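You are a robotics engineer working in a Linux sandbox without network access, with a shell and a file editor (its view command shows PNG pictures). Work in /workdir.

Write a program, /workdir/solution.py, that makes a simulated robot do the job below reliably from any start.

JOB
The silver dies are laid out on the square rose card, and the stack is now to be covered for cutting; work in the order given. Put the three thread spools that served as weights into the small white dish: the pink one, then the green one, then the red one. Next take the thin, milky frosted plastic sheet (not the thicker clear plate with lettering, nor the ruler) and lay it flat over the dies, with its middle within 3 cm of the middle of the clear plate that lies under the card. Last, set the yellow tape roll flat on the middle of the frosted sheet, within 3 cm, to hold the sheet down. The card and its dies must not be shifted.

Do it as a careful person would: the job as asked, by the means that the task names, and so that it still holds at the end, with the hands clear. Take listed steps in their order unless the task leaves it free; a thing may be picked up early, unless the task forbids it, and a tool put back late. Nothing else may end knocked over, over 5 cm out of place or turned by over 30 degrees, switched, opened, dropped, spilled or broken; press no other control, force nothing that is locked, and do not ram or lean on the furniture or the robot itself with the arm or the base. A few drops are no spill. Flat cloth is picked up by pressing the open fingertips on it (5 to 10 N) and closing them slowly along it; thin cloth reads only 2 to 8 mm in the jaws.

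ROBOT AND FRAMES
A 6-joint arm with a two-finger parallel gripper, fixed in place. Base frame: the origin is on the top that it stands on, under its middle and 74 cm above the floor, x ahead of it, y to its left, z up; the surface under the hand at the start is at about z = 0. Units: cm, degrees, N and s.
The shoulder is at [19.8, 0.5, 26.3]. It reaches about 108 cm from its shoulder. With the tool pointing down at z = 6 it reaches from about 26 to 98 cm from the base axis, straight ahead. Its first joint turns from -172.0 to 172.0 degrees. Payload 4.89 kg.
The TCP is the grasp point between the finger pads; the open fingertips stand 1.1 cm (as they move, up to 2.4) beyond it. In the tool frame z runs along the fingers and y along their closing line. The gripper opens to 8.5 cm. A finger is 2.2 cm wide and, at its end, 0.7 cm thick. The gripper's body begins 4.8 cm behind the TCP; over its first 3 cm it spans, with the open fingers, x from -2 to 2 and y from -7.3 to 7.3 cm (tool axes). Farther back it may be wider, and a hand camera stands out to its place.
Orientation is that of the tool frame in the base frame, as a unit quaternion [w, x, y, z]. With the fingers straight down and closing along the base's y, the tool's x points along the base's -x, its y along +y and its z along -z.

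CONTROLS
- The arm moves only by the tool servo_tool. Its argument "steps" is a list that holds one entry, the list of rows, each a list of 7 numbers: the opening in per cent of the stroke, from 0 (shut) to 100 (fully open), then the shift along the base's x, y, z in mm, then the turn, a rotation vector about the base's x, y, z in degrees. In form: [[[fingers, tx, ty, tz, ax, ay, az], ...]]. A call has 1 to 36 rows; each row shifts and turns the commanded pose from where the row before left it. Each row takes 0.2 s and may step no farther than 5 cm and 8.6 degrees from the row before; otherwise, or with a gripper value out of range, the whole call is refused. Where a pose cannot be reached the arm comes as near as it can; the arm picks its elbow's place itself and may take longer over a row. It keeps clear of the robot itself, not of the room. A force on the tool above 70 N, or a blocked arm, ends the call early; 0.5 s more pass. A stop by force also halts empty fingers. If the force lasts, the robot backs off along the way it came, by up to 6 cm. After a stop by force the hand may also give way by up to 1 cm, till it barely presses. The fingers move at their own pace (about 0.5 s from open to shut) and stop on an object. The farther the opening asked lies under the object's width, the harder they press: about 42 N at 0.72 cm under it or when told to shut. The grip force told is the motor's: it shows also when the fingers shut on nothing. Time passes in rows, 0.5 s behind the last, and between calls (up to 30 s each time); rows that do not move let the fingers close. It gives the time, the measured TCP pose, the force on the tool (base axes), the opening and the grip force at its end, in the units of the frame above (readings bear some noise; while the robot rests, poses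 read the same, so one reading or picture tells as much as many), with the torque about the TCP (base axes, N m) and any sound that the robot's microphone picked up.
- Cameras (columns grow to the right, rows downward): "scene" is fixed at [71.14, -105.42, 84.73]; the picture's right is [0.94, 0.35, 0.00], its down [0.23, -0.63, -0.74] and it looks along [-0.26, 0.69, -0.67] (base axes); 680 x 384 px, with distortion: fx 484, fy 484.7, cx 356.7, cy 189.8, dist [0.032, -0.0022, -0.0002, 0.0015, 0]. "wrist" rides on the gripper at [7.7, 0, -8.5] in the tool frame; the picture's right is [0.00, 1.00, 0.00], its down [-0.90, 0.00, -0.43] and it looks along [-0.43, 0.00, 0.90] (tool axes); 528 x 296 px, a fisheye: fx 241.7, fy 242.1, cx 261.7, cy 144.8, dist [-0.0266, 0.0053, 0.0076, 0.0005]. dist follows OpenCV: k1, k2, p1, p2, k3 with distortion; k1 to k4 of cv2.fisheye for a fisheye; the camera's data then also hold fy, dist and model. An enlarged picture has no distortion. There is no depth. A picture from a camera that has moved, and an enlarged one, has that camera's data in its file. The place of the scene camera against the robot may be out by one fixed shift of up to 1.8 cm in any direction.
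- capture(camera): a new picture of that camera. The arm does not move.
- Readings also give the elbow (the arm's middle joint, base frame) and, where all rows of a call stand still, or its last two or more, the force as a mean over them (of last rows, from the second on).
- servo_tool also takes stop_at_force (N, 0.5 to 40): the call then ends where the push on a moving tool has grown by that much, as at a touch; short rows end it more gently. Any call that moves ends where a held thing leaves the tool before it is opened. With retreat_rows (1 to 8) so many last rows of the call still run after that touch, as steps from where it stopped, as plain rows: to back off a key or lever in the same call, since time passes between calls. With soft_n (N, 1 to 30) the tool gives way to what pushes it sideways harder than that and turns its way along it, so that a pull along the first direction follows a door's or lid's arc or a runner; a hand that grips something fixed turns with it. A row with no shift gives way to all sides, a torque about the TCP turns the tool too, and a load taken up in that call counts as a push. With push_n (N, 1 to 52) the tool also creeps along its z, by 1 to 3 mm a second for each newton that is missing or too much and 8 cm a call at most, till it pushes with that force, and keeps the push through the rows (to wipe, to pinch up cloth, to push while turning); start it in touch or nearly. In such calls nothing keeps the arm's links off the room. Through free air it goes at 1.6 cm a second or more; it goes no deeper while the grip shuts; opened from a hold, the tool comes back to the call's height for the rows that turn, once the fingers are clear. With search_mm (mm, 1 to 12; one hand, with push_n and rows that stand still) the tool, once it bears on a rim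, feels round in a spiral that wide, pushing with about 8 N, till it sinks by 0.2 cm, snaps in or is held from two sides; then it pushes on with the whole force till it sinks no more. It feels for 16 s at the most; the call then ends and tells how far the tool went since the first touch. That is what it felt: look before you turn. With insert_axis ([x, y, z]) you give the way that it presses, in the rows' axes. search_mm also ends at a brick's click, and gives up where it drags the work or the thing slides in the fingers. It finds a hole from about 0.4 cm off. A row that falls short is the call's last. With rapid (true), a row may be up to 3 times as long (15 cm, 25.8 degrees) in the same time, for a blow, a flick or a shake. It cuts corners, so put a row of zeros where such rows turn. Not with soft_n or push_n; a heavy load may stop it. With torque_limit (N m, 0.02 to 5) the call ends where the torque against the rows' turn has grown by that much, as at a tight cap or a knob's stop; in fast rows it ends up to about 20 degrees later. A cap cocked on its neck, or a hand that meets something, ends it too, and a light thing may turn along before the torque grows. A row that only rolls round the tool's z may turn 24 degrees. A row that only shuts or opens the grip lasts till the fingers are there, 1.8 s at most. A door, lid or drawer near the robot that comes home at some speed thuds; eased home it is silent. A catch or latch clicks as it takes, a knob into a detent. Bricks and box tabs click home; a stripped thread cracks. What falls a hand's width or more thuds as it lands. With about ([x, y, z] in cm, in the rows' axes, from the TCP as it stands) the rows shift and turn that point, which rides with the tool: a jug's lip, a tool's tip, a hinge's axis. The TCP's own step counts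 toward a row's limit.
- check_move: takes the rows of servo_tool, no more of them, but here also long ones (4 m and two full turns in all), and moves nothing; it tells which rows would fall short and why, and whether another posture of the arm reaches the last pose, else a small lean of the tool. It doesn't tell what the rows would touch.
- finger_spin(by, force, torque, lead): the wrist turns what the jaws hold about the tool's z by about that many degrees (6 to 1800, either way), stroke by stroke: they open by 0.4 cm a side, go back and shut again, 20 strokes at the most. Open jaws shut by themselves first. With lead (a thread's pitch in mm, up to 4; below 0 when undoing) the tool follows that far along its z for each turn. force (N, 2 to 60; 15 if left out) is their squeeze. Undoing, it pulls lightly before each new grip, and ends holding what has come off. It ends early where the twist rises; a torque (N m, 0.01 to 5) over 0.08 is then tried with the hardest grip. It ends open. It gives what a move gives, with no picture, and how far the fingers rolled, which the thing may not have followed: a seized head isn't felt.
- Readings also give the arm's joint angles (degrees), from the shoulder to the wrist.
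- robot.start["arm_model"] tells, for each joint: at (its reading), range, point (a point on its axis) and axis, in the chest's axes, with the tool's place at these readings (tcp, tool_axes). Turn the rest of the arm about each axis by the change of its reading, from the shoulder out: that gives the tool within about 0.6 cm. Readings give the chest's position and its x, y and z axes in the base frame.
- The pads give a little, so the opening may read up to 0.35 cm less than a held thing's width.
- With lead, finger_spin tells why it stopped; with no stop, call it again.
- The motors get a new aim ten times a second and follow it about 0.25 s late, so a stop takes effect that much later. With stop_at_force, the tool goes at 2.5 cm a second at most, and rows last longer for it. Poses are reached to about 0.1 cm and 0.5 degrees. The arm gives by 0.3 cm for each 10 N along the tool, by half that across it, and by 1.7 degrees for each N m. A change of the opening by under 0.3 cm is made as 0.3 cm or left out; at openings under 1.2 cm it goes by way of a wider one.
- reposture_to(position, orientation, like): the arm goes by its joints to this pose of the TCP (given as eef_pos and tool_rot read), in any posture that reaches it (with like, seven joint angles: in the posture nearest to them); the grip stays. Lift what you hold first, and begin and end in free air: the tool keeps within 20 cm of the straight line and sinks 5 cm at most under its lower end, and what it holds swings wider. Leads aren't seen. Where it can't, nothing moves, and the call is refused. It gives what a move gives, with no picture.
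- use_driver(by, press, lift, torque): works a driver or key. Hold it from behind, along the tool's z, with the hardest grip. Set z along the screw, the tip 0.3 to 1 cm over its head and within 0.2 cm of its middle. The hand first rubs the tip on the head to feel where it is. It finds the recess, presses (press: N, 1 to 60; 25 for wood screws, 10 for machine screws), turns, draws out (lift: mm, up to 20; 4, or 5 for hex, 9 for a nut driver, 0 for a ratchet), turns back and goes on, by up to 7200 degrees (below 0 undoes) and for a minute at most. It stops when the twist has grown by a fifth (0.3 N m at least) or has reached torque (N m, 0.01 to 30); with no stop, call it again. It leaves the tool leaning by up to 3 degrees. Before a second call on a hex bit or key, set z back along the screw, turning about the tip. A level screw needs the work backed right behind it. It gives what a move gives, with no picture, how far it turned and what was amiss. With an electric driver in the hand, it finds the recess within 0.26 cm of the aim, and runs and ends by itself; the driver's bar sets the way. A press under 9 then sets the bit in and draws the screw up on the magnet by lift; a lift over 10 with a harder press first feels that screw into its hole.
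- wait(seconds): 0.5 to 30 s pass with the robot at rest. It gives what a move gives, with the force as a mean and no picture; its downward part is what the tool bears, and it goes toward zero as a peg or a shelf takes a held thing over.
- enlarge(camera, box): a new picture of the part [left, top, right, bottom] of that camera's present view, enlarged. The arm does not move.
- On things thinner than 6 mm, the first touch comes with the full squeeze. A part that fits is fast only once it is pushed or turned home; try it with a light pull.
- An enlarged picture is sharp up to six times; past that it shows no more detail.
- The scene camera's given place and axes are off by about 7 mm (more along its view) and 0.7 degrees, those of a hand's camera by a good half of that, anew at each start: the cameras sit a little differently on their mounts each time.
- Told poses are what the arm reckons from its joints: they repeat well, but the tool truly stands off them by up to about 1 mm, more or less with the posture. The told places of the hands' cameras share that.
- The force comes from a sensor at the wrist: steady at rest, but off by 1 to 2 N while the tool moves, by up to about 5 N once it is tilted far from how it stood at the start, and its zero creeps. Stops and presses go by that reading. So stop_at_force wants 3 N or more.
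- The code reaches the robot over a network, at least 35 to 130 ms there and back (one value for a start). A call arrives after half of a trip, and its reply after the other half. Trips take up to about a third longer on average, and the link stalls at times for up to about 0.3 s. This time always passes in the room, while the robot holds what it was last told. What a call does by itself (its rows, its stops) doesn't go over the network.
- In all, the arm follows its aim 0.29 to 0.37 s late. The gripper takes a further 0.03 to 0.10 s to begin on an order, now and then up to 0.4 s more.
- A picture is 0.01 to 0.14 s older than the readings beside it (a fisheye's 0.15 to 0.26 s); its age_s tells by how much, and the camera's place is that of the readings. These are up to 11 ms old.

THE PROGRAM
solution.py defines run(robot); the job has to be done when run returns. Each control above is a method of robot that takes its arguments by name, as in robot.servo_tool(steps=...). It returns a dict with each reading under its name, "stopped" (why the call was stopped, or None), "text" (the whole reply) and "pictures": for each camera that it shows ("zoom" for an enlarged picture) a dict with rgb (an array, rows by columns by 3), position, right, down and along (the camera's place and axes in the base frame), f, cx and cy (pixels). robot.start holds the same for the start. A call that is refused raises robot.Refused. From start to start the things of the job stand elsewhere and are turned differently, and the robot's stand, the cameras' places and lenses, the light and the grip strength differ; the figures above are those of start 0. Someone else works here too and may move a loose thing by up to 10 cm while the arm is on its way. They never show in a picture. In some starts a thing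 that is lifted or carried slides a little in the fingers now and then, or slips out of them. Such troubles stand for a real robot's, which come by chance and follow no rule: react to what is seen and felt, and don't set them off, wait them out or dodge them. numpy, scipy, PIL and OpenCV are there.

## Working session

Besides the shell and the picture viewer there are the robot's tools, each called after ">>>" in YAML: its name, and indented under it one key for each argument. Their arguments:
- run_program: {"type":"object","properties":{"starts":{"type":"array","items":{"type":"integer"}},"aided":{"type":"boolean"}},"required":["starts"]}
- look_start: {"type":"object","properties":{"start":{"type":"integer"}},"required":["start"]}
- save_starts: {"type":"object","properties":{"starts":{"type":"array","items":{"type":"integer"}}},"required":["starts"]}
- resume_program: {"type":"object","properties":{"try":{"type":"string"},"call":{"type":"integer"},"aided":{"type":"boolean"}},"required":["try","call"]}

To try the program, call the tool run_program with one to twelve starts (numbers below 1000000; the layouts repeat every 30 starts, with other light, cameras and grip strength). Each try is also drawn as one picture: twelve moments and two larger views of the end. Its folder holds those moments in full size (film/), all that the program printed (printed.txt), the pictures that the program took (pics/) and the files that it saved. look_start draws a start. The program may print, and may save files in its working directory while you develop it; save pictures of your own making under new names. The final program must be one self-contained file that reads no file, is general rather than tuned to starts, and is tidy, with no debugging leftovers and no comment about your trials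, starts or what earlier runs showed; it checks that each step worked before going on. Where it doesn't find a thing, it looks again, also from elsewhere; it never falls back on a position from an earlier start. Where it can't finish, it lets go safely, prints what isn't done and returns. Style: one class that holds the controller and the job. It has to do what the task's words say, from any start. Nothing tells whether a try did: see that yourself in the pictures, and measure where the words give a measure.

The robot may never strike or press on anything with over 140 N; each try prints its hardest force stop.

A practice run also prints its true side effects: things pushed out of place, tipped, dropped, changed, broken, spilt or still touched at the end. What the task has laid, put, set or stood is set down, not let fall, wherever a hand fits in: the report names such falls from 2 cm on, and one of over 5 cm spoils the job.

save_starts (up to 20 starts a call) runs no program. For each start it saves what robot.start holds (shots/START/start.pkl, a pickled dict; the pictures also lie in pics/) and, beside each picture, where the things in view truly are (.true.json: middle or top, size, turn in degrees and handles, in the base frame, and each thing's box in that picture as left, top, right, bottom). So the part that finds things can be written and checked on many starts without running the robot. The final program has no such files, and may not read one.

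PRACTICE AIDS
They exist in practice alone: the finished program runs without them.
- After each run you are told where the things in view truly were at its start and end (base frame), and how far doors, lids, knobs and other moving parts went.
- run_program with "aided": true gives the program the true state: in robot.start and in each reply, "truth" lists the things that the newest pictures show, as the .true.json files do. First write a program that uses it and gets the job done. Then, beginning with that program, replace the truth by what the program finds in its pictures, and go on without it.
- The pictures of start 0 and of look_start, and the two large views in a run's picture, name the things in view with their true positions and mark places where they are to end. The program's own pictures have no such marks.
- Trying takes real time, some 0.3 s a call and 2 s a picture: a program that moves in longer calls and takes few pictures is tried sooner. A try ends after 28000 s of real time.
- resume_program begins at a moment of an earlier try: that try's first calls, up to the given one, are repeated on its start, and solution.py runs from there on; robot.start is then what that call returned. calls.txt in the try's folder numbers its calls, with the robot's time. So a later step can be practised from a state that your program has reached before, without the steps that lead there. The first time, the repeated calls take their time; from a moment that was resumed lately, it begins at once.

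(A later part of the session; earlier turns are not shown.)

View /workdir/pics/a.png

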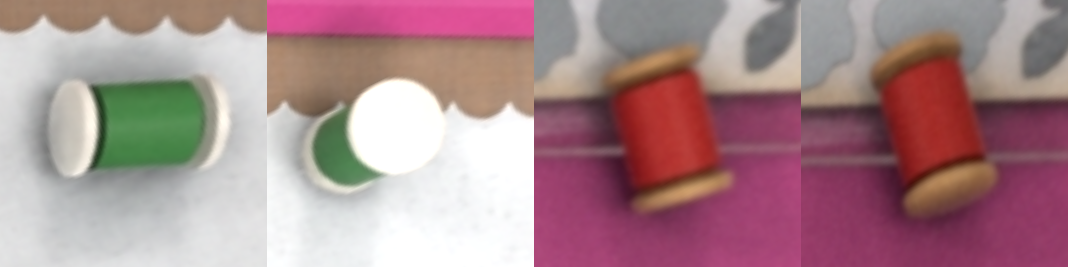

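```bash
cd /workdir/dev && cat -n main.py
```

```text
     1	"""Clear the spools off the dies, cover the dies with the frosted sheet and weigh it down with the tape roll.
     2	
     3	Lengths are in cm and angles in degrees, in the robot's base frame. Things are found by resampling a
     4	picture onto the level plane in which their outline lies and matching that outline, at its true size,
     5	against the directions of the edges there.
     6	"""
     7	from contextlib import suppress
     8	from types import SimpleNamespace
     9	
    10	import cv2
    11	import numpy as np
    12	from scipy.optimize import least_squares
    13	from scipy.spatial.transform import Rotation
    14	
    15	UP = np.array([0.0, 0.0, 1.0])
    16	
    17	# The hand
    18	STROKE, FINGER_WIDTH = 8.5, 2.2
    19	FINGERTIP_SEEN = np.array([0.0, 0.85, 1.0])  # between the open tips on the camera's side, as tool (y, z, x)
    20	HAND_CORNER = np.array([-5.4, 0.0, -7.8])  # what stands out most opposite the camera, from the pinched edge
    21	WRIST_BOX = [146, 2, 378, 234]
    22	# Rough joint angles of the arm's postures; the first is counted from the heading of the TCP.
    23	POSTURES = {'down': [-8, 50, 0, 65, 110, 90, -8], 'rolled': [-8, 60, 0, 50, 110, 90, 160],
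    24	            'edge': [-27, 70, 0, 40, 30, 25, 90], 'level': [-25, 46, 0, 95, 51, -44, 90]}
    25	
    26	# The things
    27	# The spools in their order: on which side of the dish each stands, the hand's twist, and how far out it is lowered.
    28	SPOOLS = {'pink': (30, 0, 1.7), 'green': (-90, 30, 2.2), 'red': (150, -30, 2.3)}
    29	SPOOL_RADIUS, SPOOL_BORE, SPOOL_HEIGHT = 1.4, 0.33, 4.3
    30	DISH_RADIUS, DISH_RIM, DISH_FLOOR = 5.6, 3.45, 0.75
    31	TAPE_RADIUS, TAPE_BORE, TAPE_HEIGHT = 2.45, 1.57, 1.5
    32	SHEET_WIDTH, SHEET_LENGTH = 15.5, 22.9  # the clear plate has the same size
    33	PLATE_HEIGHT, STACK_HEIGHT = 0.45, 0.7
    34	TOLERANCE = 3.0
    35	
    36	# Colours as (green / red, blue / red) after white balance
    37	PALETTE = {'pale': (1.0, 1.0), 'pink': (0.6, 0.71), 'green': (1.7, 1.07), 'red': (0.33, 0.33),
    38	           'magenta': (0.41, 0.7), 'yellow': (0.85, 0.48), 'brown': (0.81, 0.67)}
    39	
    40	
    41	def turn(axis, degrees):
    42	    return Rotation.from_rotvec(np.radians(degrees) * np.asarray(axis, float)).as_matrix()
    43	
    44	
    45	def towards(degrees):
    46	    """The level unit vector with this bearing."""
    47	    return turn(UP, degrees)[:, 0]
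    48	
    49	
    50	def bearing(vector):
    51	    return np.degrees(np.arctan2(vector[1], vector[0]))
    52	
    53	
    54	def apart(a, b):
    55	    """The level distance between two points."""
    56	    return np.linalg.norm((a - b)[:2])
    57	
    58	
    59	def at_height(point, z):
    60	    return np.array([point[0], point[1], z])
    61	
    62	
    63	def facing(yaw, reference):
    64	    """Of the two directions of an axis, the one nearer to the reference."""
    65	    return reference + (yaw - reference + 90) % 180 - 90
    66	
    67	
    68	def fingers_down(heading, tilt=0):
    69	    """Fingers down, leaning by tilt towards the heading, with the camera behind them."""
    70	    return turn(UP, heading) @ turn([0, -1, 0], tilt) @ np.diag([-1.0, 1.0, -1.0])
    71	
    72	
    73	def fingers_rolled(heading, tilt):
    74	    """Fingers down, leaning by tilt outwards, with the camera ahead where the lean lifts it off the table."""
    75	    return fingers_down(heading + 10, tilt) @ turn(UP, 180)
    76	
    77	
    78	def fingers_level(heading):
    79	    """Fingers level, one above the other, with the camera on their right."""
    80	    return np.column_stack([towards(heading - 90), -UP, towards(heading)])
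    81	
    82	
    83	def tip_reach(gap):
    84	    """How far the fingertips stand beyond the TCP; the fingers swing on links."""
    85	    return np.sqrt(5.7 ** 2 - (gap / 2 - 0.55) ** 2) - 3.3
    86	
    87	
    88	def circles(*radii):
    89	    """An outline is an array of rows (x, y, direction of the edge's normal in radians)."""
    90	    angle = np.linspace(0, 2 * np.pi, 180, endpoint=False)
    91	    return np.vstack([np.c_[r * np.cos(angle), r * np.sin(angle), angle] for r in radii])
    92	
    93	
    94	def lines(*segments):
    95	    """The outline made of straight pieces (x0, y0, x1, y1)."""
    96	    return np.vstack([np.c_[np.linspace((x0, y0), (x1, y1), 150), np.full(150, np.arctan2(x1 - x0, y0 - y1))]
    97	                      for x0, y0, x1, y1 in segments])
    98	
    99	
   100	def rectangle(width, length):
   101	    """The outline of a rectangle with its width along x, less the rounded corners."""
   102	    x, y, cut = width / 2, length / 2, 0.96
   103	    return lines(*[(s * x, -cut * y, s * x, cut * y) for s in (-1, 1)],
   104	                 *[(-cut * x, s * y, cut * x, s * y) for s in (-1, 1)])
   105	
   106	
   107	SPOOL_OUTLINE = circles(SPOOL_RADIUS, SPOOL_BORE)
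   108	DISH_OUTLINE = circles(DISH_RADIUS, DISH_RADIUS - 0.28)
   109	TAPE_OUTLINE = circles(TAPE_RADIUS, TAPE_BORE)
   110	FALLEN_OUTLINE = rectangle(SPOOL_HEIGHT, 2 * SPOOL_RADIUS)
   111	SHEET_OUTLINE = rectangle(SHEET_WIDTH, SHEET_LENGTH)
   112	
   113	
   114	def sample(view, points, blur=0.5):
   115	    """The colours that a view shows at a grid of points, and which of the points are in the picture."""
   116	    local = (points - view.origin) @ view.axes.T
   117	    pixels = (view.focal * local[..., :2] / np.maximum(local[..., 2:], 0.1) + view.centre).astype(np.float32)
   118	    inside = ((pixels > 1) & (pixels < np.array(view.rgb.shape[1::-1]) - 2)).all(-1) & (local[..., 2] > 0.1)
   119	    rgb = cv2.GaussianBlur(view.rgb, (0, 0), blur)
   120	    return cv2.remap(rgb, pixels, None, cv2.INTER_LINEAR, borderMode=cv2.BORDER_REPLICATE), inside
   121	
   122	
   123	def plan(view, centre, half, cell):
   124	    """The view resampled onto the level square round centre: colours, visibility and the points."""
   125	    ticks = cell * np.arange(-int(half / cell), int(half / cell) + 1)
   126	    points = centre + np.stack(np.meshgrid(ticks, ticks, 0.0), -1)[:, :, 0]
   127	    blur = max(0.5, 0.4 * cell * view.focal / np.linalg.norm(centre - view.origin))
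   128	    return (*sample(view, points, blur), points)
   129	
   130	
   131	def has_colour(rgb, name):
   132	    """Where the nearest colour of the palette is the named one."""
   133	    tint = np.log(rgb[..., 1:] + 1) - np.log(rgb[..., :1] + 1)
   134	    miss = {key: np.linalg.norm(tint - np.log(value), axis=-1) for key, value in PALETTE.items()}
   135	    return miss[name] <= np.min(list(miss.values()), axis=0)
   136	
   137	
   138	def colour_share(view, points, name):
   139	    rgb, inside = sample(view, np.array([points]))
   140	    return np.mean(has_colour(rgb, name) & inside)
   141	
   142	
   143	def edge_field(image, inside):
   144	    """Edge directions as two planes, cosine and sine of the doubled angle, weighted down where they are noise."""
   145	    gx, gy = (np.atleast_3d(cv2.Sobel(image, -1, *order)) for order in ((1, 0), (0, 1)))
   146	    cos, sin, energy = (cv2.GaussianBlur(plane.sum(2), (0, 0), 1.0)
   147	                        for plane in (gx * gx - gy * gy, 2 * gx * gy, gx * gx + gy * gy))
   148	    return np.array([cos, sin]) * inside / (energy + 6 * np.median(energy[inside]) + 1e-6)
   149	
   150	
   151	def correlate(field, outline, yaw, cell):
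   152	    """For each cell, how well (up to 1) the edges follow the outline when it is laid there, turned by yaw."""
   153	    cells = outline[:, :2] @ turn(UP, yaw)[:2, :2].T / cell
   154	    doubled = 2 * (outline[:, 2] + np.radians(yaw))
   155	    half = int(np.abs(cells).max()) + 2
   156	    corner = np.floor(cells).astype(int)
   157	    score = 0
   158	    for plane, weight in zip(field, (np.cos(doubled), np.sin(doubled))):
   159	        kernel = np.zeros((2 * half + 1, 2 * half + 1), np.float32)
   160	        for step in ((0, 0), (0, 1), (1, 0), (1, 1)):
   161	            column, row = (corner + step + half).T
   162	            np.add.at(kernel, (row, column), weight * (1 - np.abs(cells - corner - step)).prod(1) / len(cells))
   163	        score = score + cv2.filter2D(plane, -1, kernel, borderType=cv2.BORDER_CONSTANT)
   164	    return score
   165	
   166	
   167	def match(view, outline, near, reach, cell, yaws=(0,), count=1, bright=False):
   168	    """The best places for an outline within reach of near, at its height. With bright, thin light lines count extra."""
   169	    size = np.linalg.norm(outline[:, :2], axis=1).max()
   170	    image, inside, points = plan(view, near, reach + size + 4 * cell, cell)
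   171	    if inside.sum() < 100:
   172	        return []
   173	    field = edge_field(image, inside)
   174	    if bright:
   175	        disc = cv2.getStructuringElement(cv2.MORPH_ELLIPSE, (2 * int(0.3 / cell) + 3,) * 2)
   176	        field = (field + edge_field(cv2.morphologyEx(np.log(image.mean(2) + 10), cv2.MORPH_TOPHAT, disc), inside)) / 2
   177	    scores = np.array([correlate(field.astype(np.float32), outline, yaw, cell) for yaw in yaws])
   178	    best = scores.max(0) * (np.linalg.norm(points - near, axis=2) <= reach)
   179	    found = []
   180	    while len(found) < count and best.max() > 0:
   181	        peak = np.unravel_index(best.argmax(), best.shape)
   182	        index = scores[:, peak[0], peak[1]].argmax()
   183	        distance = np.linalg.norm(points - points[peak], axis=2)
   184	        weight = np.maximum(scores[index] - 0.7 * best[peak], 0) * (distance < 5 * cell)
   185	        found.append(SimpleNamespace(at=np.tensordot(weight, points, 2) / weight.sum(), yaw=yaws[index], score=best[peak]))
   186	        best[distance < size / 2] = 0
   187	    return found
   188	
   189	
   190	def find(view, outline, near, reach, cell, turns=False, count=1, bright=False):
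   191	    """Match coarsely, then once more finely round each of the places."""
   192	    coarse = match(view, outline, near, reach, cell, np.arange(0, 180, 2.0) if turns else (0,), count, bright)
   193	    fine = np.arange(-1.5, 1.6, 0.5) if turns else np.zeros(1)
   194	    found = [hit for rough in coarse
   195	             for hit in match(view, outline, rough.at, 3 * cell, cell / 2.5, rough.yaw + fine, 1, bright)]
   196	    return sorted(found, key=lambda hit: -hit.score)
   197	
   198	
   199	def patches(view, colour, near, reach, cell):
   200	    """The patches of one colour, largest first, each with its middle, area and the bearing of its long axis."""
   201	    image, inside, points = plan(view, near, reach, cell)
   202	    mask = (has_colour(image, colour) & inside).astype(np.uint8)
   203	    count, labels = cv2.connectedComponents(cv2.morphologyEx(mask, cv2.MORPH_OPEN, np.ones((5, 5))))
   204	    found = []
   205	    for label in range(1, count):
   206	        patch = points[labels == label]
   207	        long_axis = np.linalg.eigh(np.cov(patch[:, :2].T))[1][:, 1]
   208	        found.append(SimpleNamespace(at=patch.mean(0), area=len(patch) * cell ** 2, yaw=bearing(long_axis)))
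   209	    return sorted(found, key=lambda patch: -patch.area)
   210	
   211	
   212	def haze(view, hit):
   213	    """How much milkier (bluer) things look just inside a sheet-sized rectangle than just outside it."""
   214	    outlines = np.array([rectangle(SHEET_WIDTH + grow, SHEET_LENGTH + grow) for grow in (-1.2, 1.2)])
   215	    rgb, inside = sample(view, hit.at + (outlines * [1, 1, 0]) @ turn(UP, hit.yaw).T, 0.3 * view.focal / np.linalg.norm(hit.at - view.origin))
   216	    blue = np.log((rgb[..., 2] + 1) / (rgb[..., 0] + 1))
   217	    return np.median((blue[0] - blue[1])[inside.all(0)]) if inside.all(0).any() else -1
   218	
   219	
   220	def is_pale(view, centre):
   221	    return colour_share(view, ring_points(centre, 4) + ring_points(centre, 8), 'pale') > 0.85
   222	
   223	
   224	def ring_points(centre, radius):
   225	    return [centre + radius * towards(angle) for angle in range(0, 360, 10)]
   226	
   227	
   228	class DieCoverer:
   229	    """The arm's controller and the job."""
   230	
   231	    def __init__(self, robot):
   232	        self.robot = robot
   233	        self.model = robot.start['arm_model']
   234	        self.chest = np.array(robot.start['chest position'], float)
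   235	        self.pivot = self.chest + self.model['point'][0]
   236	        self.asked_gap = STROKE
   237	        self.camera_offset = None
   238	        self.slot_heading = 0
   239	        self.seen = {}
   240	        self.read(robot.start)
   241	
   242	    # ---------------------------------------------------------------- the arm
   243	
   244	    def read(self, reply):
   245	        """Take in a reply's readings; True if the call ran to its end."""
   246	        w, x, y, z = reply['tool_rot']
   247	        self.position = np.array(reply['eef_pos'], float)
   248	        self.rotation = Rotation.from_quat([x, y, z, w]).as_matrix()
   249	        self.joints = np.array(reply['joint angles'], float)
   250	        self.gap = reply['finger_gap']
   251	        self.holding = reply['grasp_force'] > 5 and self.gap > 0.03
   252	        return not reply.get('stopped')
   253	
   254	    def follow(self, poses, **guard):
   255	        """Pass through poses (position, rotation, gap), one a row; False if the arm was stopped."""
   256	        rows, position, rotation = [], self.position, self.rotation
   257	        for next_position, next_rotation, gap in poses:
   258	            twist = np.degrees(Rotation.from_matrix(next_rotation @ rotation.T).as_rotvec())
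   259	            rows.append([float(v) for v in (100 * gap / STROKE, *10 * (next_position - position), *twist)])
   260	            position, rotation, self.asked_gap = next_position, next_rotation, gap
   261	        return all(self.read(self.robot.servo_tool(steps=[rows[i:i + 36]], **guard)) for i in range(0, len(rows), 36))
   262	
   263	    def move(self, position, rotation=None, gap=None, step=3.0, **guard):
   264	        """Go straight to a pose, by at most step cm a row."""
   265	        rotation = self.rotation if rotation is None else rotation
   266	        gap = self.asked_gap if gap is None else gap
   267	        shift, twist = position - self.position, Rotation.from_matrix(rotation @ self.rotation.T).as_rotvec()
   268	        count = int(max(np.linalg.norm(shift) / step, np.degrees(np.linalg.norm(twist)) / min(7, 3 * step))) + 1
   269	        return self.follow([(self.position + part * shift, Rotation.from_rotvec(part * twist).as_matrix() @ self.rotation, gap)
   270	                            for part in np.arange(1, count + 1) / count], **guard)
   271	
   272	    def set_gap(self, gap):
   273	        self.follow([(self.position, self.rotation, gap)] * 3)
   274	
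   275	    def rise(self, z):
   276	        if self.position[2] < z - 0.5:
   277	            self.move(at_height(self.position, z), step=2)
   278	
< truncated lines 280-529 >
... 528	            if not self.holding:
   529	                return
   530	            dish = self.spot('dish', self.seen['dish'].at, 5)
   531	            if not dish:
   532	                self.locate('dish')
   533	                continue
   534	            wide, snug = dish.at + (entry + 0.2 * attempt) * out, dish.at + 1.65 * out
   535	            self.move(at_height(wide, 11))
   536	            self.move(at_height(wide, rest + 1.15), step=0.5, stop_at_force=3)
   537	            if self.position[2] < rest + 1.5 and self.still_there(DISH_OUTLINE, dish.at, 0.3):
   538	                if self.move(at_height(snug, rest + 0.35), step=0.2, stop_at_force=3):
   539	                    self.move(at_height(snug, rest - 0.8), step=0.1, stop_at_force=3)
   540	                self.set_gap(3.6)
   541	                return
   542	            self.rise(12)
   543	        raise RuntimeError(f'the {colour} spool does not go into the dish')
   544	
   545	    def spools_in_dish(self):
   546	        dish = self.locate('dish')
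   547	        fallen = [spool for colour in SPOOLS for spool in self.fallen_spools(dish.view, colour, dish.at, DISH_RADIUS)]
   548	        return len(self.spool_tops(dish.view, dish.at, DISH_RADIUS - 1) + fallen)
   549	
   550	    def clear_spools(self):
   551	        self.slot_heading = self.heading_to(self.locate('dish').at)
   552	        for count, colour in enumerate(SPOOLS, 1):
   553	            for _ in range(5):
   554	                beyond = at_height(self.seen['dish'].at + 6 * towards(self.slot_heading), 12)
   555	                tilt = self.least_tilt(lambda t: (beyond, fingers_down(self.slot_heading, t)), 'down', range(0, 25, 5))
   556	                if self.take_spool(colour, tilt):
   557	                    self.stand_spool(colour, tilt)
   558	                    if self.spools_in_dish() >= count:
   559	                        break
   560	            else:
   561	                raise RuntimeError(f'the {colour} spool could not be put into the dish')
   562	
   563	    # ---------------------------------------------------------------- the sheet
   564	
   565	    def table_edge(self, sheet):
   566	        """A point on the table's edge near the sheet and the edge's bearing, such that the table lies on its left."""
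   567	        for aside in (None, 30, -30):
   568	            view = sheet.view if aside is None else self.look(sheet.at, -4, aside)
   569	            for edge in find(view, lines((0, -15, 0, 15)), at_height(sheet.at, 0), 20, 0.2, turns=True, count=8):
   570	                inward = towards(facing(edge.yaw, bearing(self.pivot - edge.at)))
   571	                strip = edge.at + np.linspace(-14, 14, 50)[:, None] * np.cross(inward, UP)
   572	                (table, floor), _ = sample(view, np.array([strip + 1.5 * inward, strip - 1.5 * inward]), 2)
   573	                if edge.score > 0.55 and np.median(table) > 1.1 * np.median(floor):
   574	                    return SimpleNamespace(at=edge.at, yaw=bearing(inward) - 90)
   575	        raise RuntimeError('the edge of the table is not to be found')
   576	
   577	    def sheet_grip(self, sheet, edge, clearance):
   578	        """Entry point and pose for level fingers on the sheet's overhanging long side, or None if there is no room."""
   579	        yaw = facing(sheet.yaw, edge.yaw)
   580	        if not -14 < yaw - edge.yaw < 48:
   581	            return None
   582	        side, along, outward = sheet.at - SHEET_WIDTH / 2 * towards(yaw), towards(yaw - 90), towards(edge.yaw - 90)
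   583	        for slant in (16, 14, 12):
   584	            rotation = fingers_level(edge.yaw + slant)
   585	            overhang = clearance - rotation @ HAND_CORNER @ outward
   586	            offset = (overhang - (side - edge.at) @ outward) / (along @ outward)
   587	            position = at_height(side + offset * along, 0.05) + 0.5 * rotation[:, 2]
   588	            entry = position - 4 / np.cos(np.radians(yaw - edge.yaw)) * towards(edge.yaw)
   589	            if 3 < offset < SHEET_LENGTH / 2 - 1.5 and self.joints_for(entry, rotation, 'edge') is not None:
   590	                return entry, position, rotation
   591	        return None
   592	
   593	    def take_sheet(self, entry, position, rotation, edge):
   594	        """Slide the level fingers over and under the overhanging corner, pinch it and bring it in over the table."""
   595	        self.set_gap(3.8)
   596	        self.swing(entry + 14 * UP, rotation, 'edge')
   597	        if self.move(entry, rotation, step=2, stop_at_force=8) and self.move(position, rotation, step=1, stop_at_force=6):
   598	            self.set_gap(0)
   599	            if self.holding:
   600	                self.move(position + 4 * UP, rotation, step=1)
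   601	                self.move(position + 10 * UP + turn(UP, edge.yaw) @ [3, 9, 0], rotation, step=1.5)
   602	                return self.holding
   603	        self.move(at_height(entry, self.position[2]), gap=3.8, step=1)
   604	        return False
   605	
   606	    def lay_sheet(self, sheet, position, rotation):
   607	        """Rest the sheet's far side on the stack, then let its near side slide down the lower finger."""
   608	        plate = self.seen['plate']
   609	        yaw = facing(plate.yaw, self.heading_to(plate.at) + 30)
   610	        swivel = turn(UP, yaw - facing(sheet.yaw, bearing(rotation[:, 2])))
   611	        level, grip = swivel @ rotation, swivel @ at_height(position - sheet.at, 0)
   612	        across, along = towards(yaw), towards(yaw + 90)
   613	        hinge = at_height(plate.at, STACK_HEIGHT) + (SHEET_WIDTH / 2 - 0.3) * across
   614	        side = (grip @ along) * along - SHEET_WIDTH * across
   615	        inset = level.T @ (side + SHEET_WIDTH / 2 * across - grip)
   616	
   617	        def pinched(lift):
   618	            return hinge + lift * UP + turn(along, 18) @ (grip - SHEET_WIDTH / 2 * across), turn(along, 18) @ level
   619	
   620	        def resting(slope, finger_slope, gap):
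   621	            tool = turn(along, finger_slope) @ level
   622	            pad = inset + [0, gap / 2, tip_reach(gap) - tip_reach(0)]
   623	            return hinge + turn(along, slope) @ side - tool @ pad, tool, gap
   624	
   625	        self.swing(*pinched(7), 'level')
   626	        sheet.at = plate.at if self.holding else (sheet.at + plate.at) / 2
   627	        if self.holding:
   628	            self.move(*pinched(3), step=1)
   629	        if self.holding:
   630	            self.move(*pinched(0.2), step=0.5, stop_at_force=5)
   631	        if self.holding:
   632	            self.follow([resting(17, 18, 1.5)] * 2)
   633	            self.follow([resting(17 - 5 * t, 18 + 4 * t, 1.5 + 3.5 * t) for t in np.linspace(0.1, 1, 10)])
   634	            self.follow([resting(12 - 4 * t, 22 + 8 * t, 5) for t in np.linspace(0.125, 1, 8)], stop_at_force=6)
   635	            self.move(self.position - 4.5 * across, step=0.2)
   636	        self.move(at_height(self.position - 2.5 * across, 19), step=2)
   637	
   638	    def drag_sheet(self, sheet, edge):
   639	        """Press the fingertips on the sheet and slide it to the table's edge, till a corner overhangs."""
   640	        plate, inward = self.seen['plate'], towards(edge.yaw + 90)
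   641	        yaw = edge.yaw + np.clip(facing(sheet.yaw - edge.yaw, 17), 0, 35)
   642	        corner = SHEET_WIDTH / 2 * towards(yaw + 180) + SHEET_LENGTH / 2 * towards(yaw - 90)
   643	        nearest = sheet.at - ((sheet.at + corner - edge.at) @ inward + 7) * inward
   644	        places = [nearest + shift * towards(edge.yaw) for shift in sorted(range(-40, 41, 2), key=abs)]
   645	        goal = next((place for place in places if apart(place, plate.at) > 23 and self.in_range(place)
   646	                     and self.sheet_grip(SimpleNamespace(at=place, yaw=yaw), edge, 1.6)), None)
   647	        if goal is None:
   648	            raise RuntimeError('there is no room for the sheet at the edge of the table')
   649	        # Pressing behind its middle, seen from the plate, keeps the weight off the dies.
   650	        behind = (4.5 if apart(sheet.at, plate.at) < 17 else 0) * towards(bearing(sheet.at - plate.at))
   651	        swivel = turn(UP, yaw - facing(sheet.yaw, yaw))
   652	        self.set_gap(7)
   653	        self.swing(at_height(sheet.at + behind, 12), swivel.T @ fingers_down(edge.yaw - 90), 'down')
   654	        self.move(at_height(sheet.at + behind, 4))
   655	        self.move(at_height(sheet.at + behind, 1), step=0.3, stop_at_force=3)
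   656	        self.move(at_height(goal + swivel @ behind, self.position[2]), swivel @ self.rotation, step=0.8, push_n=8)
   657	        sheet.at = goal
   658	
   659	    def nudge_sheet(self, sheet):
   660	        """Push the sheet by the edge that juts out most, with no weight on it and no farther than it has to go."""
   661	        offset = sheet.at - self.seen['plate'].at
   662	        side = max(range(4), key=lambda quarter: offset @ towards(sheet.yaw + 90 * quarter))
   663	        out, half = towards(sheet.yaw + 90 * side), (SHEET_WIDTH, SHEET_LENGTH)[side % 2] / 2
   664	        touch = at_height(sheet.at + (half + FINGER_WIDTH / 2) * out, PLATE_HEIGHT + tip_reach(6))
   665	        self.set_gap(6)
   666	        self.swing(touch + 10 * UP, fingers_down(facing(bearing(out), self.heading_to(touch))), 'down')
   667	        self.move(touch + 1.5 * out + 3 * UP)
   668	        self.move(touch + 1.5 * out, step=0.4, stop_at_force=3)
   669	        self.move(self.position - (1.5 + apart(offset, 0) - (TOLERANCE - 1)) * out, step=0.2, stop_at_force=4)
   670	        self.move(self.position + out, step=0.5)
   671	
   672	    def cover_dies(self):
   673	        plate, edge, clearance = self.seen['plate'], None, 1.2
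   674	        for _ in range(8):
   675	            sheet = self.locate('sheet')
   676	            if apart(sheet.at, plate.at) < TOLERANCE - 0.3:
   677	                return
   678	            if self.floor_at(sheet.at) == STACK_HEIGHT:
   679	                self.nudge_sheet(sheet)
   680	                continue
   681	            edge = edge or self.table_edge(sheet)
   682	            grip = self.sheet_grip(sheet, edge, clearance)
   683	            if not grip:
   684	                self.drag_sheet(sheet, edge)
   685	            elif self.take_sheet(*grip, edge):
   686	                self.lay_sheet(sheet, *grip[1:])
   687	            else:
   688	                clearance = 1.6 if clearance < 1.6 else 1.2
   689	        raise RuntimeError('the sheet could not be laid on the dies')
   690	
   691	    # ---------------------------------------------------------------- the tape roll
   692	
   693	    def take_tape(self, top):
   694	        """Grip the roll across, looking again on the way down."""
   695	        def pose_at(tilt):
   696	            rotation = fingers_rolled(heading, tilt)
   697	            tips = top + (0.25 - TAPE_HEIGHT + 0.44 * np.sin(np.radians(tilt))) * UP
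   698	            return tips - rotation @ [-0.66, 0, tip_reach(2 * TAPE_RADIUS)], rotation
   699	
   700	        heading = self.heading_to(top)
   701	        tilt = self.least_tilt(pose_at, 'rolled', range(10, 65, 5))
   702	        position, rotation = pose_at(tilt)
   703	        self.swing(position + 12 * UP - 5 * rotation[:, 2], rotation, 'rolled')
   704	        for height, pace in ((4, {'step': 2}), (0, {'step': 0.5, 'stop_at_force': 5})):
   705	            tape = self.spot('tape', top, 1.5)
   706	            if not tape:
   707	                return False
   708	            top = tape.at
   709	            if not self.move(pose_at(tilt)[0] + height * UP, rotation, gap=6.8, **pace):
   710	                self.move(self.position + 0.4 * UP)
   711	        if self.position[2] > pose_at(tilt)[0][2] + 0.9 or not self.still_there(TAPE_OUTLINE, top, 0.4):
   712	            return False
   713	        self.set_gap(3.8)
   714	        return self.holding
   715	
   716	    def set_tape(self, target):
   717	        """Carry the held roll low over the table and set it down on the target."""
   718	        top, dish = self.seen['tape'].at, self.seen['dish'].at
   719	        hold = self.position - top
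   720	        way = np.linspace(top, target, 20)
   721	        lift = 7.0 if min(apart(point, dish) for point in way) < 14 else 3.0
   722	        for place in (top, target):
   723	            self.move(at_height(place, TAPE_HEIGHT + lift) + hold, step=2)
   724	            self.seen['tape'].at = self.position - hold
   725	            if not self.holding:
   726	                return
   727	        held = find(self.picture(), TAPE_OUTLINE, self.position - hold, 2, 0.1)
   728	        if held and held[0].score > 0.4:
   729	            hold = self.position - held[0].at
   730	        self.move(at_height(target, STACK_HEIGHT + TAPE_HEIGHT + 1.2) + hold, step=0.5, stop_at_force=3)
   731	        self.move(at_height(target, STACK_HEIGHT + TAPE_HEIGHT - 0.5) + hold, step=0.1, stop_at_force=3)
   732	        self.set_gap(6)
   733	
   734	    def weigh_down(self):
   735	        for _ in range(5):
   736	            sheet, tape = self.seen['sheet'], self.locate('tape')
   737	            if apart(tape.at, sheet.at) < TOLERANCE - 1:
   738	                return
   739	            if self.take_tape(tape.at):
   740	                self.set_tape(sheet.at)
   741	        raise RuntimeError('the tape roll could not be set on the sheet')
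   742	
   743	    # ---------------------------------------------------------------- the job
   744	
   745	    def check(self):
   746	        sheet = self.locate('sheet')
   747	        if apart(sheet.at, self.seen['plate'].at) > TOLERANCE or not self.spot('tape', sheet.at, TOLERANCE, sheet.view):
   748	            raise RuntimeError('the sheet or the roll is out of place')
   749	
   750	    def let_go(self):
   751	        """Set down whatever is held and bring the hand clear."""
   752	        if self.holding:
   753	            self.move(at_height(self.position, 2), step=0.5, stop_at_force=4)
   754	            self.set_gap(min(self.gap + 2, STROKE))
   755	        self.rise(20)
   756	
   757	    def run(self):
   758	        steps = [('finding the plate', lambda: self.locate('plate')), ('putting the spools into the dish', self.clear_spools),
   759	                 ('laying the sheet on the dies', self.cover_dies), ('setting the tape roll on the sheet', self.weigh_down),
   760	                 ('the last check', self.check)]
   761	        for index, (_, step) in enumerate(steps):
   762	            try:
   763	                step()
   764	            except (RuntimeError, self.robot.Refused) as reason:
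   765	                print(f'Not done: {", ".join(name for name, _ in steps[index:])} ({reason}).')
   766	                self.let_go()
   767	                return
   768	        print('Done.')
   769	
   770	
   771	def run(robot):
   772	    DieCoverer(robot).run()
```

```bash
cd /workdir/dev && cat hook.py inj.py cases.py summ.py off.py mont.py; ls /workdir/runs | tail -30
```

```text
# ======== dev hook
import sys as _sys, pickle as _pk, time as _tm, inspect as _in
_log = open('log.txt', 'w', buffering=1)
np.set_printoptions(precision=2, suppress=True, linewidth=200)
def _p(*a): print(*a, file=_log)
def _who():
    return '/'.join(f.function for f in _in.stack()[2:9][::-1] if f.function not in ('run','follow','<genexpr>','call','<lambda>','<module>','_sight','__call__'))
class _Proxy:
    def __init__(s, r): s.r = r; s.start = r.start; s.Refused = r.Refused; s.n = 0; s.prev = {}; s.T = r.start.get('truth') or []; s.job = None; s.inject = None
    def __getattr__(s, name):
        f = getattr(s.r, name)
        def call(**kw):
            if s.inject: s.inject(s, name, kw, _who())
            r = f(**kw); s.n += 1
            if 'eef_pos' in r: _p(s.n, _who(), r['time_s'], 'p', r['eef_pos'], 'F', r['wrist_force'], 'gap', r['finger_gap'], ('STOP ' + str(r['stopped'])[:70]) if r['stopped'] else '')
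            else:
                pic = dict(r['pictures']['zoom']); j = s.job
                pic.update(tcp=j.position, R=j.rotation, gap=j.gap, off=j.camera_offset, truth=r.get('truth'), who=_who(), cam=kw['camera'], seen={k: (v.at, v.yaw) for k, v in j.seen.items()})
                _pk.dump(pic, open(f'p{s.n:03d}.pkl', 'wb')); _p(s.n, _who(), 'PIC', kw['camera'])
            s.T = r.get('truth') or s.T; k = 0
            for t in s.T:
                if 'centre' not in t or 'yaw' not in t: continue
                nm = t['name']; v = (t['centre'], t['yaw'], t['tilt'])
                if 'spool' in nm: continue
                if nm in s.prev and s.prev[nm] != v: _p('      MOVED', nm, v)
                s.prev[nm] = v
            sp = [(t['centre'], t['tilt']) for t in s.T if 'spool' in t['name']]
            if sp and sp != s.prev.get('sp'): _p('      SPOOLS', sp); s.prev['sp'] = sp
            return r
        return call
_s0 = DieCoverer.sightings
def _sight(self, name, view, near, reach):
    o = _s0(self, name, view, near, reach); _p('   see', name, [(h.at, round(float(h.yaw), 1), round(float(h.score), 2)) for h in o]); return o
DieCoverer.sightings = _sight
_f0 = find
def find(view, outline, near, reach, cell, **kw):
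    o = _f0(view, outline, near, reach, cell, **kw); _p('      find', round(float(np.abs(outline[:, :2]).max()), 1), *[f'{h.at[:2]}{h.yaw:.0f}:{h.score:.2f}' for h in o]); return o
def run(robot):
    px = _Proxy(robot); px.inject = globals().get('INJECT'); job = DieCoverer(px); px.job = job; t = _tm.process_time()
    job.run(); _p('offset', job.camera_offset, 'cpu', _tm.process_time() - t)

_st = {}
def _once(k):
    _st[k] = _st.get(k, 0) + 1; return _st[k]
def _raw(px, rows, **kw):
    r = px.r.servo_tool(steps=[rows], **kw); _p('   INJ', r['eef_pos'], r['finger_gap'], r['stopped']); return r
def _case(px):
    d = [t for t in px.start['truth'] if 'dish' in t['name']]
    return CASES.get(round(d[0]['centre'][0], 1) if d else None, ())
def INJECT(px, name, kw, who):
    j = px.job
    for c in _case(px):
        if c[0] == 'spool' and name == 'servo_tool' and who.endswith('stand_spool/move') and j.position[1] < -38 and _once(c) == c[1]:
            rows = kw['steps'][0]; n = int(len(rows) * c[2]); _raw(px, rows[:n])
            if c[3]: _raw(px, [[20, 0, 0, -3, c[3][0], c[3][1], 0]] * 10)
            _raw(px, [[70, 0, 0, 0, 0, 0, 0]] * 3)
            if c[3]: _raw(px, [[70, 0, 0, 3, -c[3][0], -c[3][1], 0]] * 10)
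            kw['steps'] = [rows[n:]]
        if c[0] == 'dish' and who.endswith('take_spool/set_gap') and _once(c) == c[1]:
            j.seen['dish'].at = j.seen['dish'].at + [c[2], c[3], 0]
        if c[0] == 'off':
            if who.endswith('take_sheet/set_gap') and _once(c) == 2: _st['pl'] = j.seen['plate'].at, j.seen['plate'].yaw; j.seen['plate'].at = _st['pl'][0] + [c[1], c[2], 0]; j.seen['plate'].yaw += c[3]
            if 'locate' in who and 'pl' in _st: j.seen['plate'].at, j.seen['plate'].yaw = _st.pop('pl')
        if c[0] == 'sheet' and name == 'reposture_to' and 'lay_sheet' in who and _once(c) == 1:
            x, y, z, w = Rotation.from_matrix(fingers_level(c[3])).as_quat().tolist(); p = np.array([c[1], c[2], 10.]); q = j.joints_for(p, fingers_level(c[3]), 'level' if c[1] > 38 else 'edge')
            px.r.reposture_to(position=p.tolist(), orientation=[w, x, y, z], like=q.tolist()); b = -45 * towards(c[3])
            _raw(px, [[100, b[0], b[1], 0, 0, 0, 0]] + [[100, 0, 0, 0, 0, 0, 0]] * 4); _raw(px, [[100, 0, 0, 30, 0, 0, 0]] * 2 + [[0, 0, 0, 0, 0, 0, 0]] * 2)
        if c[0] == 'tape' and name == 'servo_tool' and who.endswith('set_tape/move') and _once(c) == 2:
            rows = kw['steps'][0]; n = int(len(rows) * c[1]); _raw(px, rows[:n]); _raw(px, [[80, 0, 0, 0, 0, 0, 0]] * 2 + [[80, 0, 0, 20, 0, 0, 0]] * 2); rows[n][3] -= 20; rows[n + 1][3] -= 20
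            kw['steps'] = [rows[n:]]
CASES = {66.6: [('spool', 1, .36, 0), ('off', -3.0, 1, 0)],
         64.0: [('spool', 2, .6, (0, 8.4)), ('sheet', 37, -60, -4)],
         75.2: [('spool', 3, .35, (-3, 7.8)), ('sheet', 30, -62, 8), ('tape', .72)],
         84.6: [('spool', 1, .4, (-3, 7.8)), ('sheet', 46, -58, -18)]}
import sys,glob,re
for d in sorted(glob.glob(f'/workdir/runs/{sys.argv[1]}_start*'),key=lambda s:int(s.split('start')[1])):
    L=open(d+'/log.txt').read().split('\n')
    pics=[l for l in L if 'PIC' in l]
    stops=[l.split()[0]+':'+l.split()[1].split('/')[-2]+':'+l.split('STOP')[1][:45].replace('stopped in row','r').replace('the force on the tool change','F') for l in L if 'STOP' in l]
    print(d.split('/')[-1],'pics',len(pics),'scene',sum('scene' in l for l in pics),open(d+'/printed.txt').read().strip()[:150],'|',[s for s in stops if not (('stand_spool' in s or 'set_tape' in s) and ': F' in s)])
import pickle,glob,numpy as np,cv2
from types import SimpleNamespace
import main as M
np.set_printoptions(precision=3,suppress=True,linewidth=200)
def view(f,off=None):
    p=pickle.load(open(f if f.endswith('.pkl') else f+'.pkl','rb')); rgb=p['rgb'].astype(np.float32); w=rgb.min(2); white=np.median(rgb[w>=np.percentile(w,80)],0)
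    v=SimpleNamespace(rgb=rgb*(white.mean()/white),origin=np.array(p['position'],float),axes=np.array([p['right'],p['down'],p['along']],float),focal=p['f'],centre=np.array([p['cx'],p['cy']]),p=p)
    off=p.get('off') if off is None else off
    if off is not None and p.get('cam','wrist')=='wrist': v.origin=p['tcp']+off@v.axes
    return v
def tr(v,name,k=0):
    t=[t for t in v.p['truth'] if name in t['name']]; return t[k] if len(t)>k else None
OLD=sorted(glob.glob('/workdir/runs/01[123]_start*'))
import pickle,cv2,numpy as np,sys,glob,os
def L(n):
    if n.endswith('.png'): return cv2.imread(n)
    return np.ascontiguousarray(pickle.load(open(n if n.endswith('.pkl') else n+'.pkl','rb'))['rgb'][...,::-1])
def mont(names,out,cols=3,scale=1):
    ims=[L(n) if isinstance(n,str) else n for n in names]
    for i,n in zip(ims,names):
        if isinstance(n,str): cv2.putText(i,'/'.join(n.split('/')[-3:])[-40:],(3,14),0,.45,(0,255,255))
    H=max(i.shape[0] for i in ims); W=max(i.shape[1] for i in ims)
    ims=[np.pad(i,((0,H-i.shape[0]),(0,W-i.shape[1]),(0,0))) for i in ims]
    while len(ims)%cols: ims.append(ims[0]*0)
    m=np.vstack([np.hstack(ims[r:r+cols]) for r in range(0,len(ims),cols)])
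    if scale!=1: m=cv2.resize(m,None,fx=scale,fy=scale,interpolation=cv2.INTER_AREA)
    cv2.imwrite(out,m)
if __name__=='__main__':
    mont(sys.argv[3:],'/workdir/pics/a.png',int(sys.argv[1]),float(sys.argv[2]))
016_start12
016_start8
017_start1
017_start12
017_start19
017_start8
018_start30
018_start32
018_start33
018_start34
018_start35
018_start36
018_start37
018_start39
018_start40
018_start41
018_start43
018_start44
019_start35
019_start39
019_start40
019_start43
020_start30
020_start35
020_start36
020_start40
021_start30
021_start35
021_start36
021_start40
```

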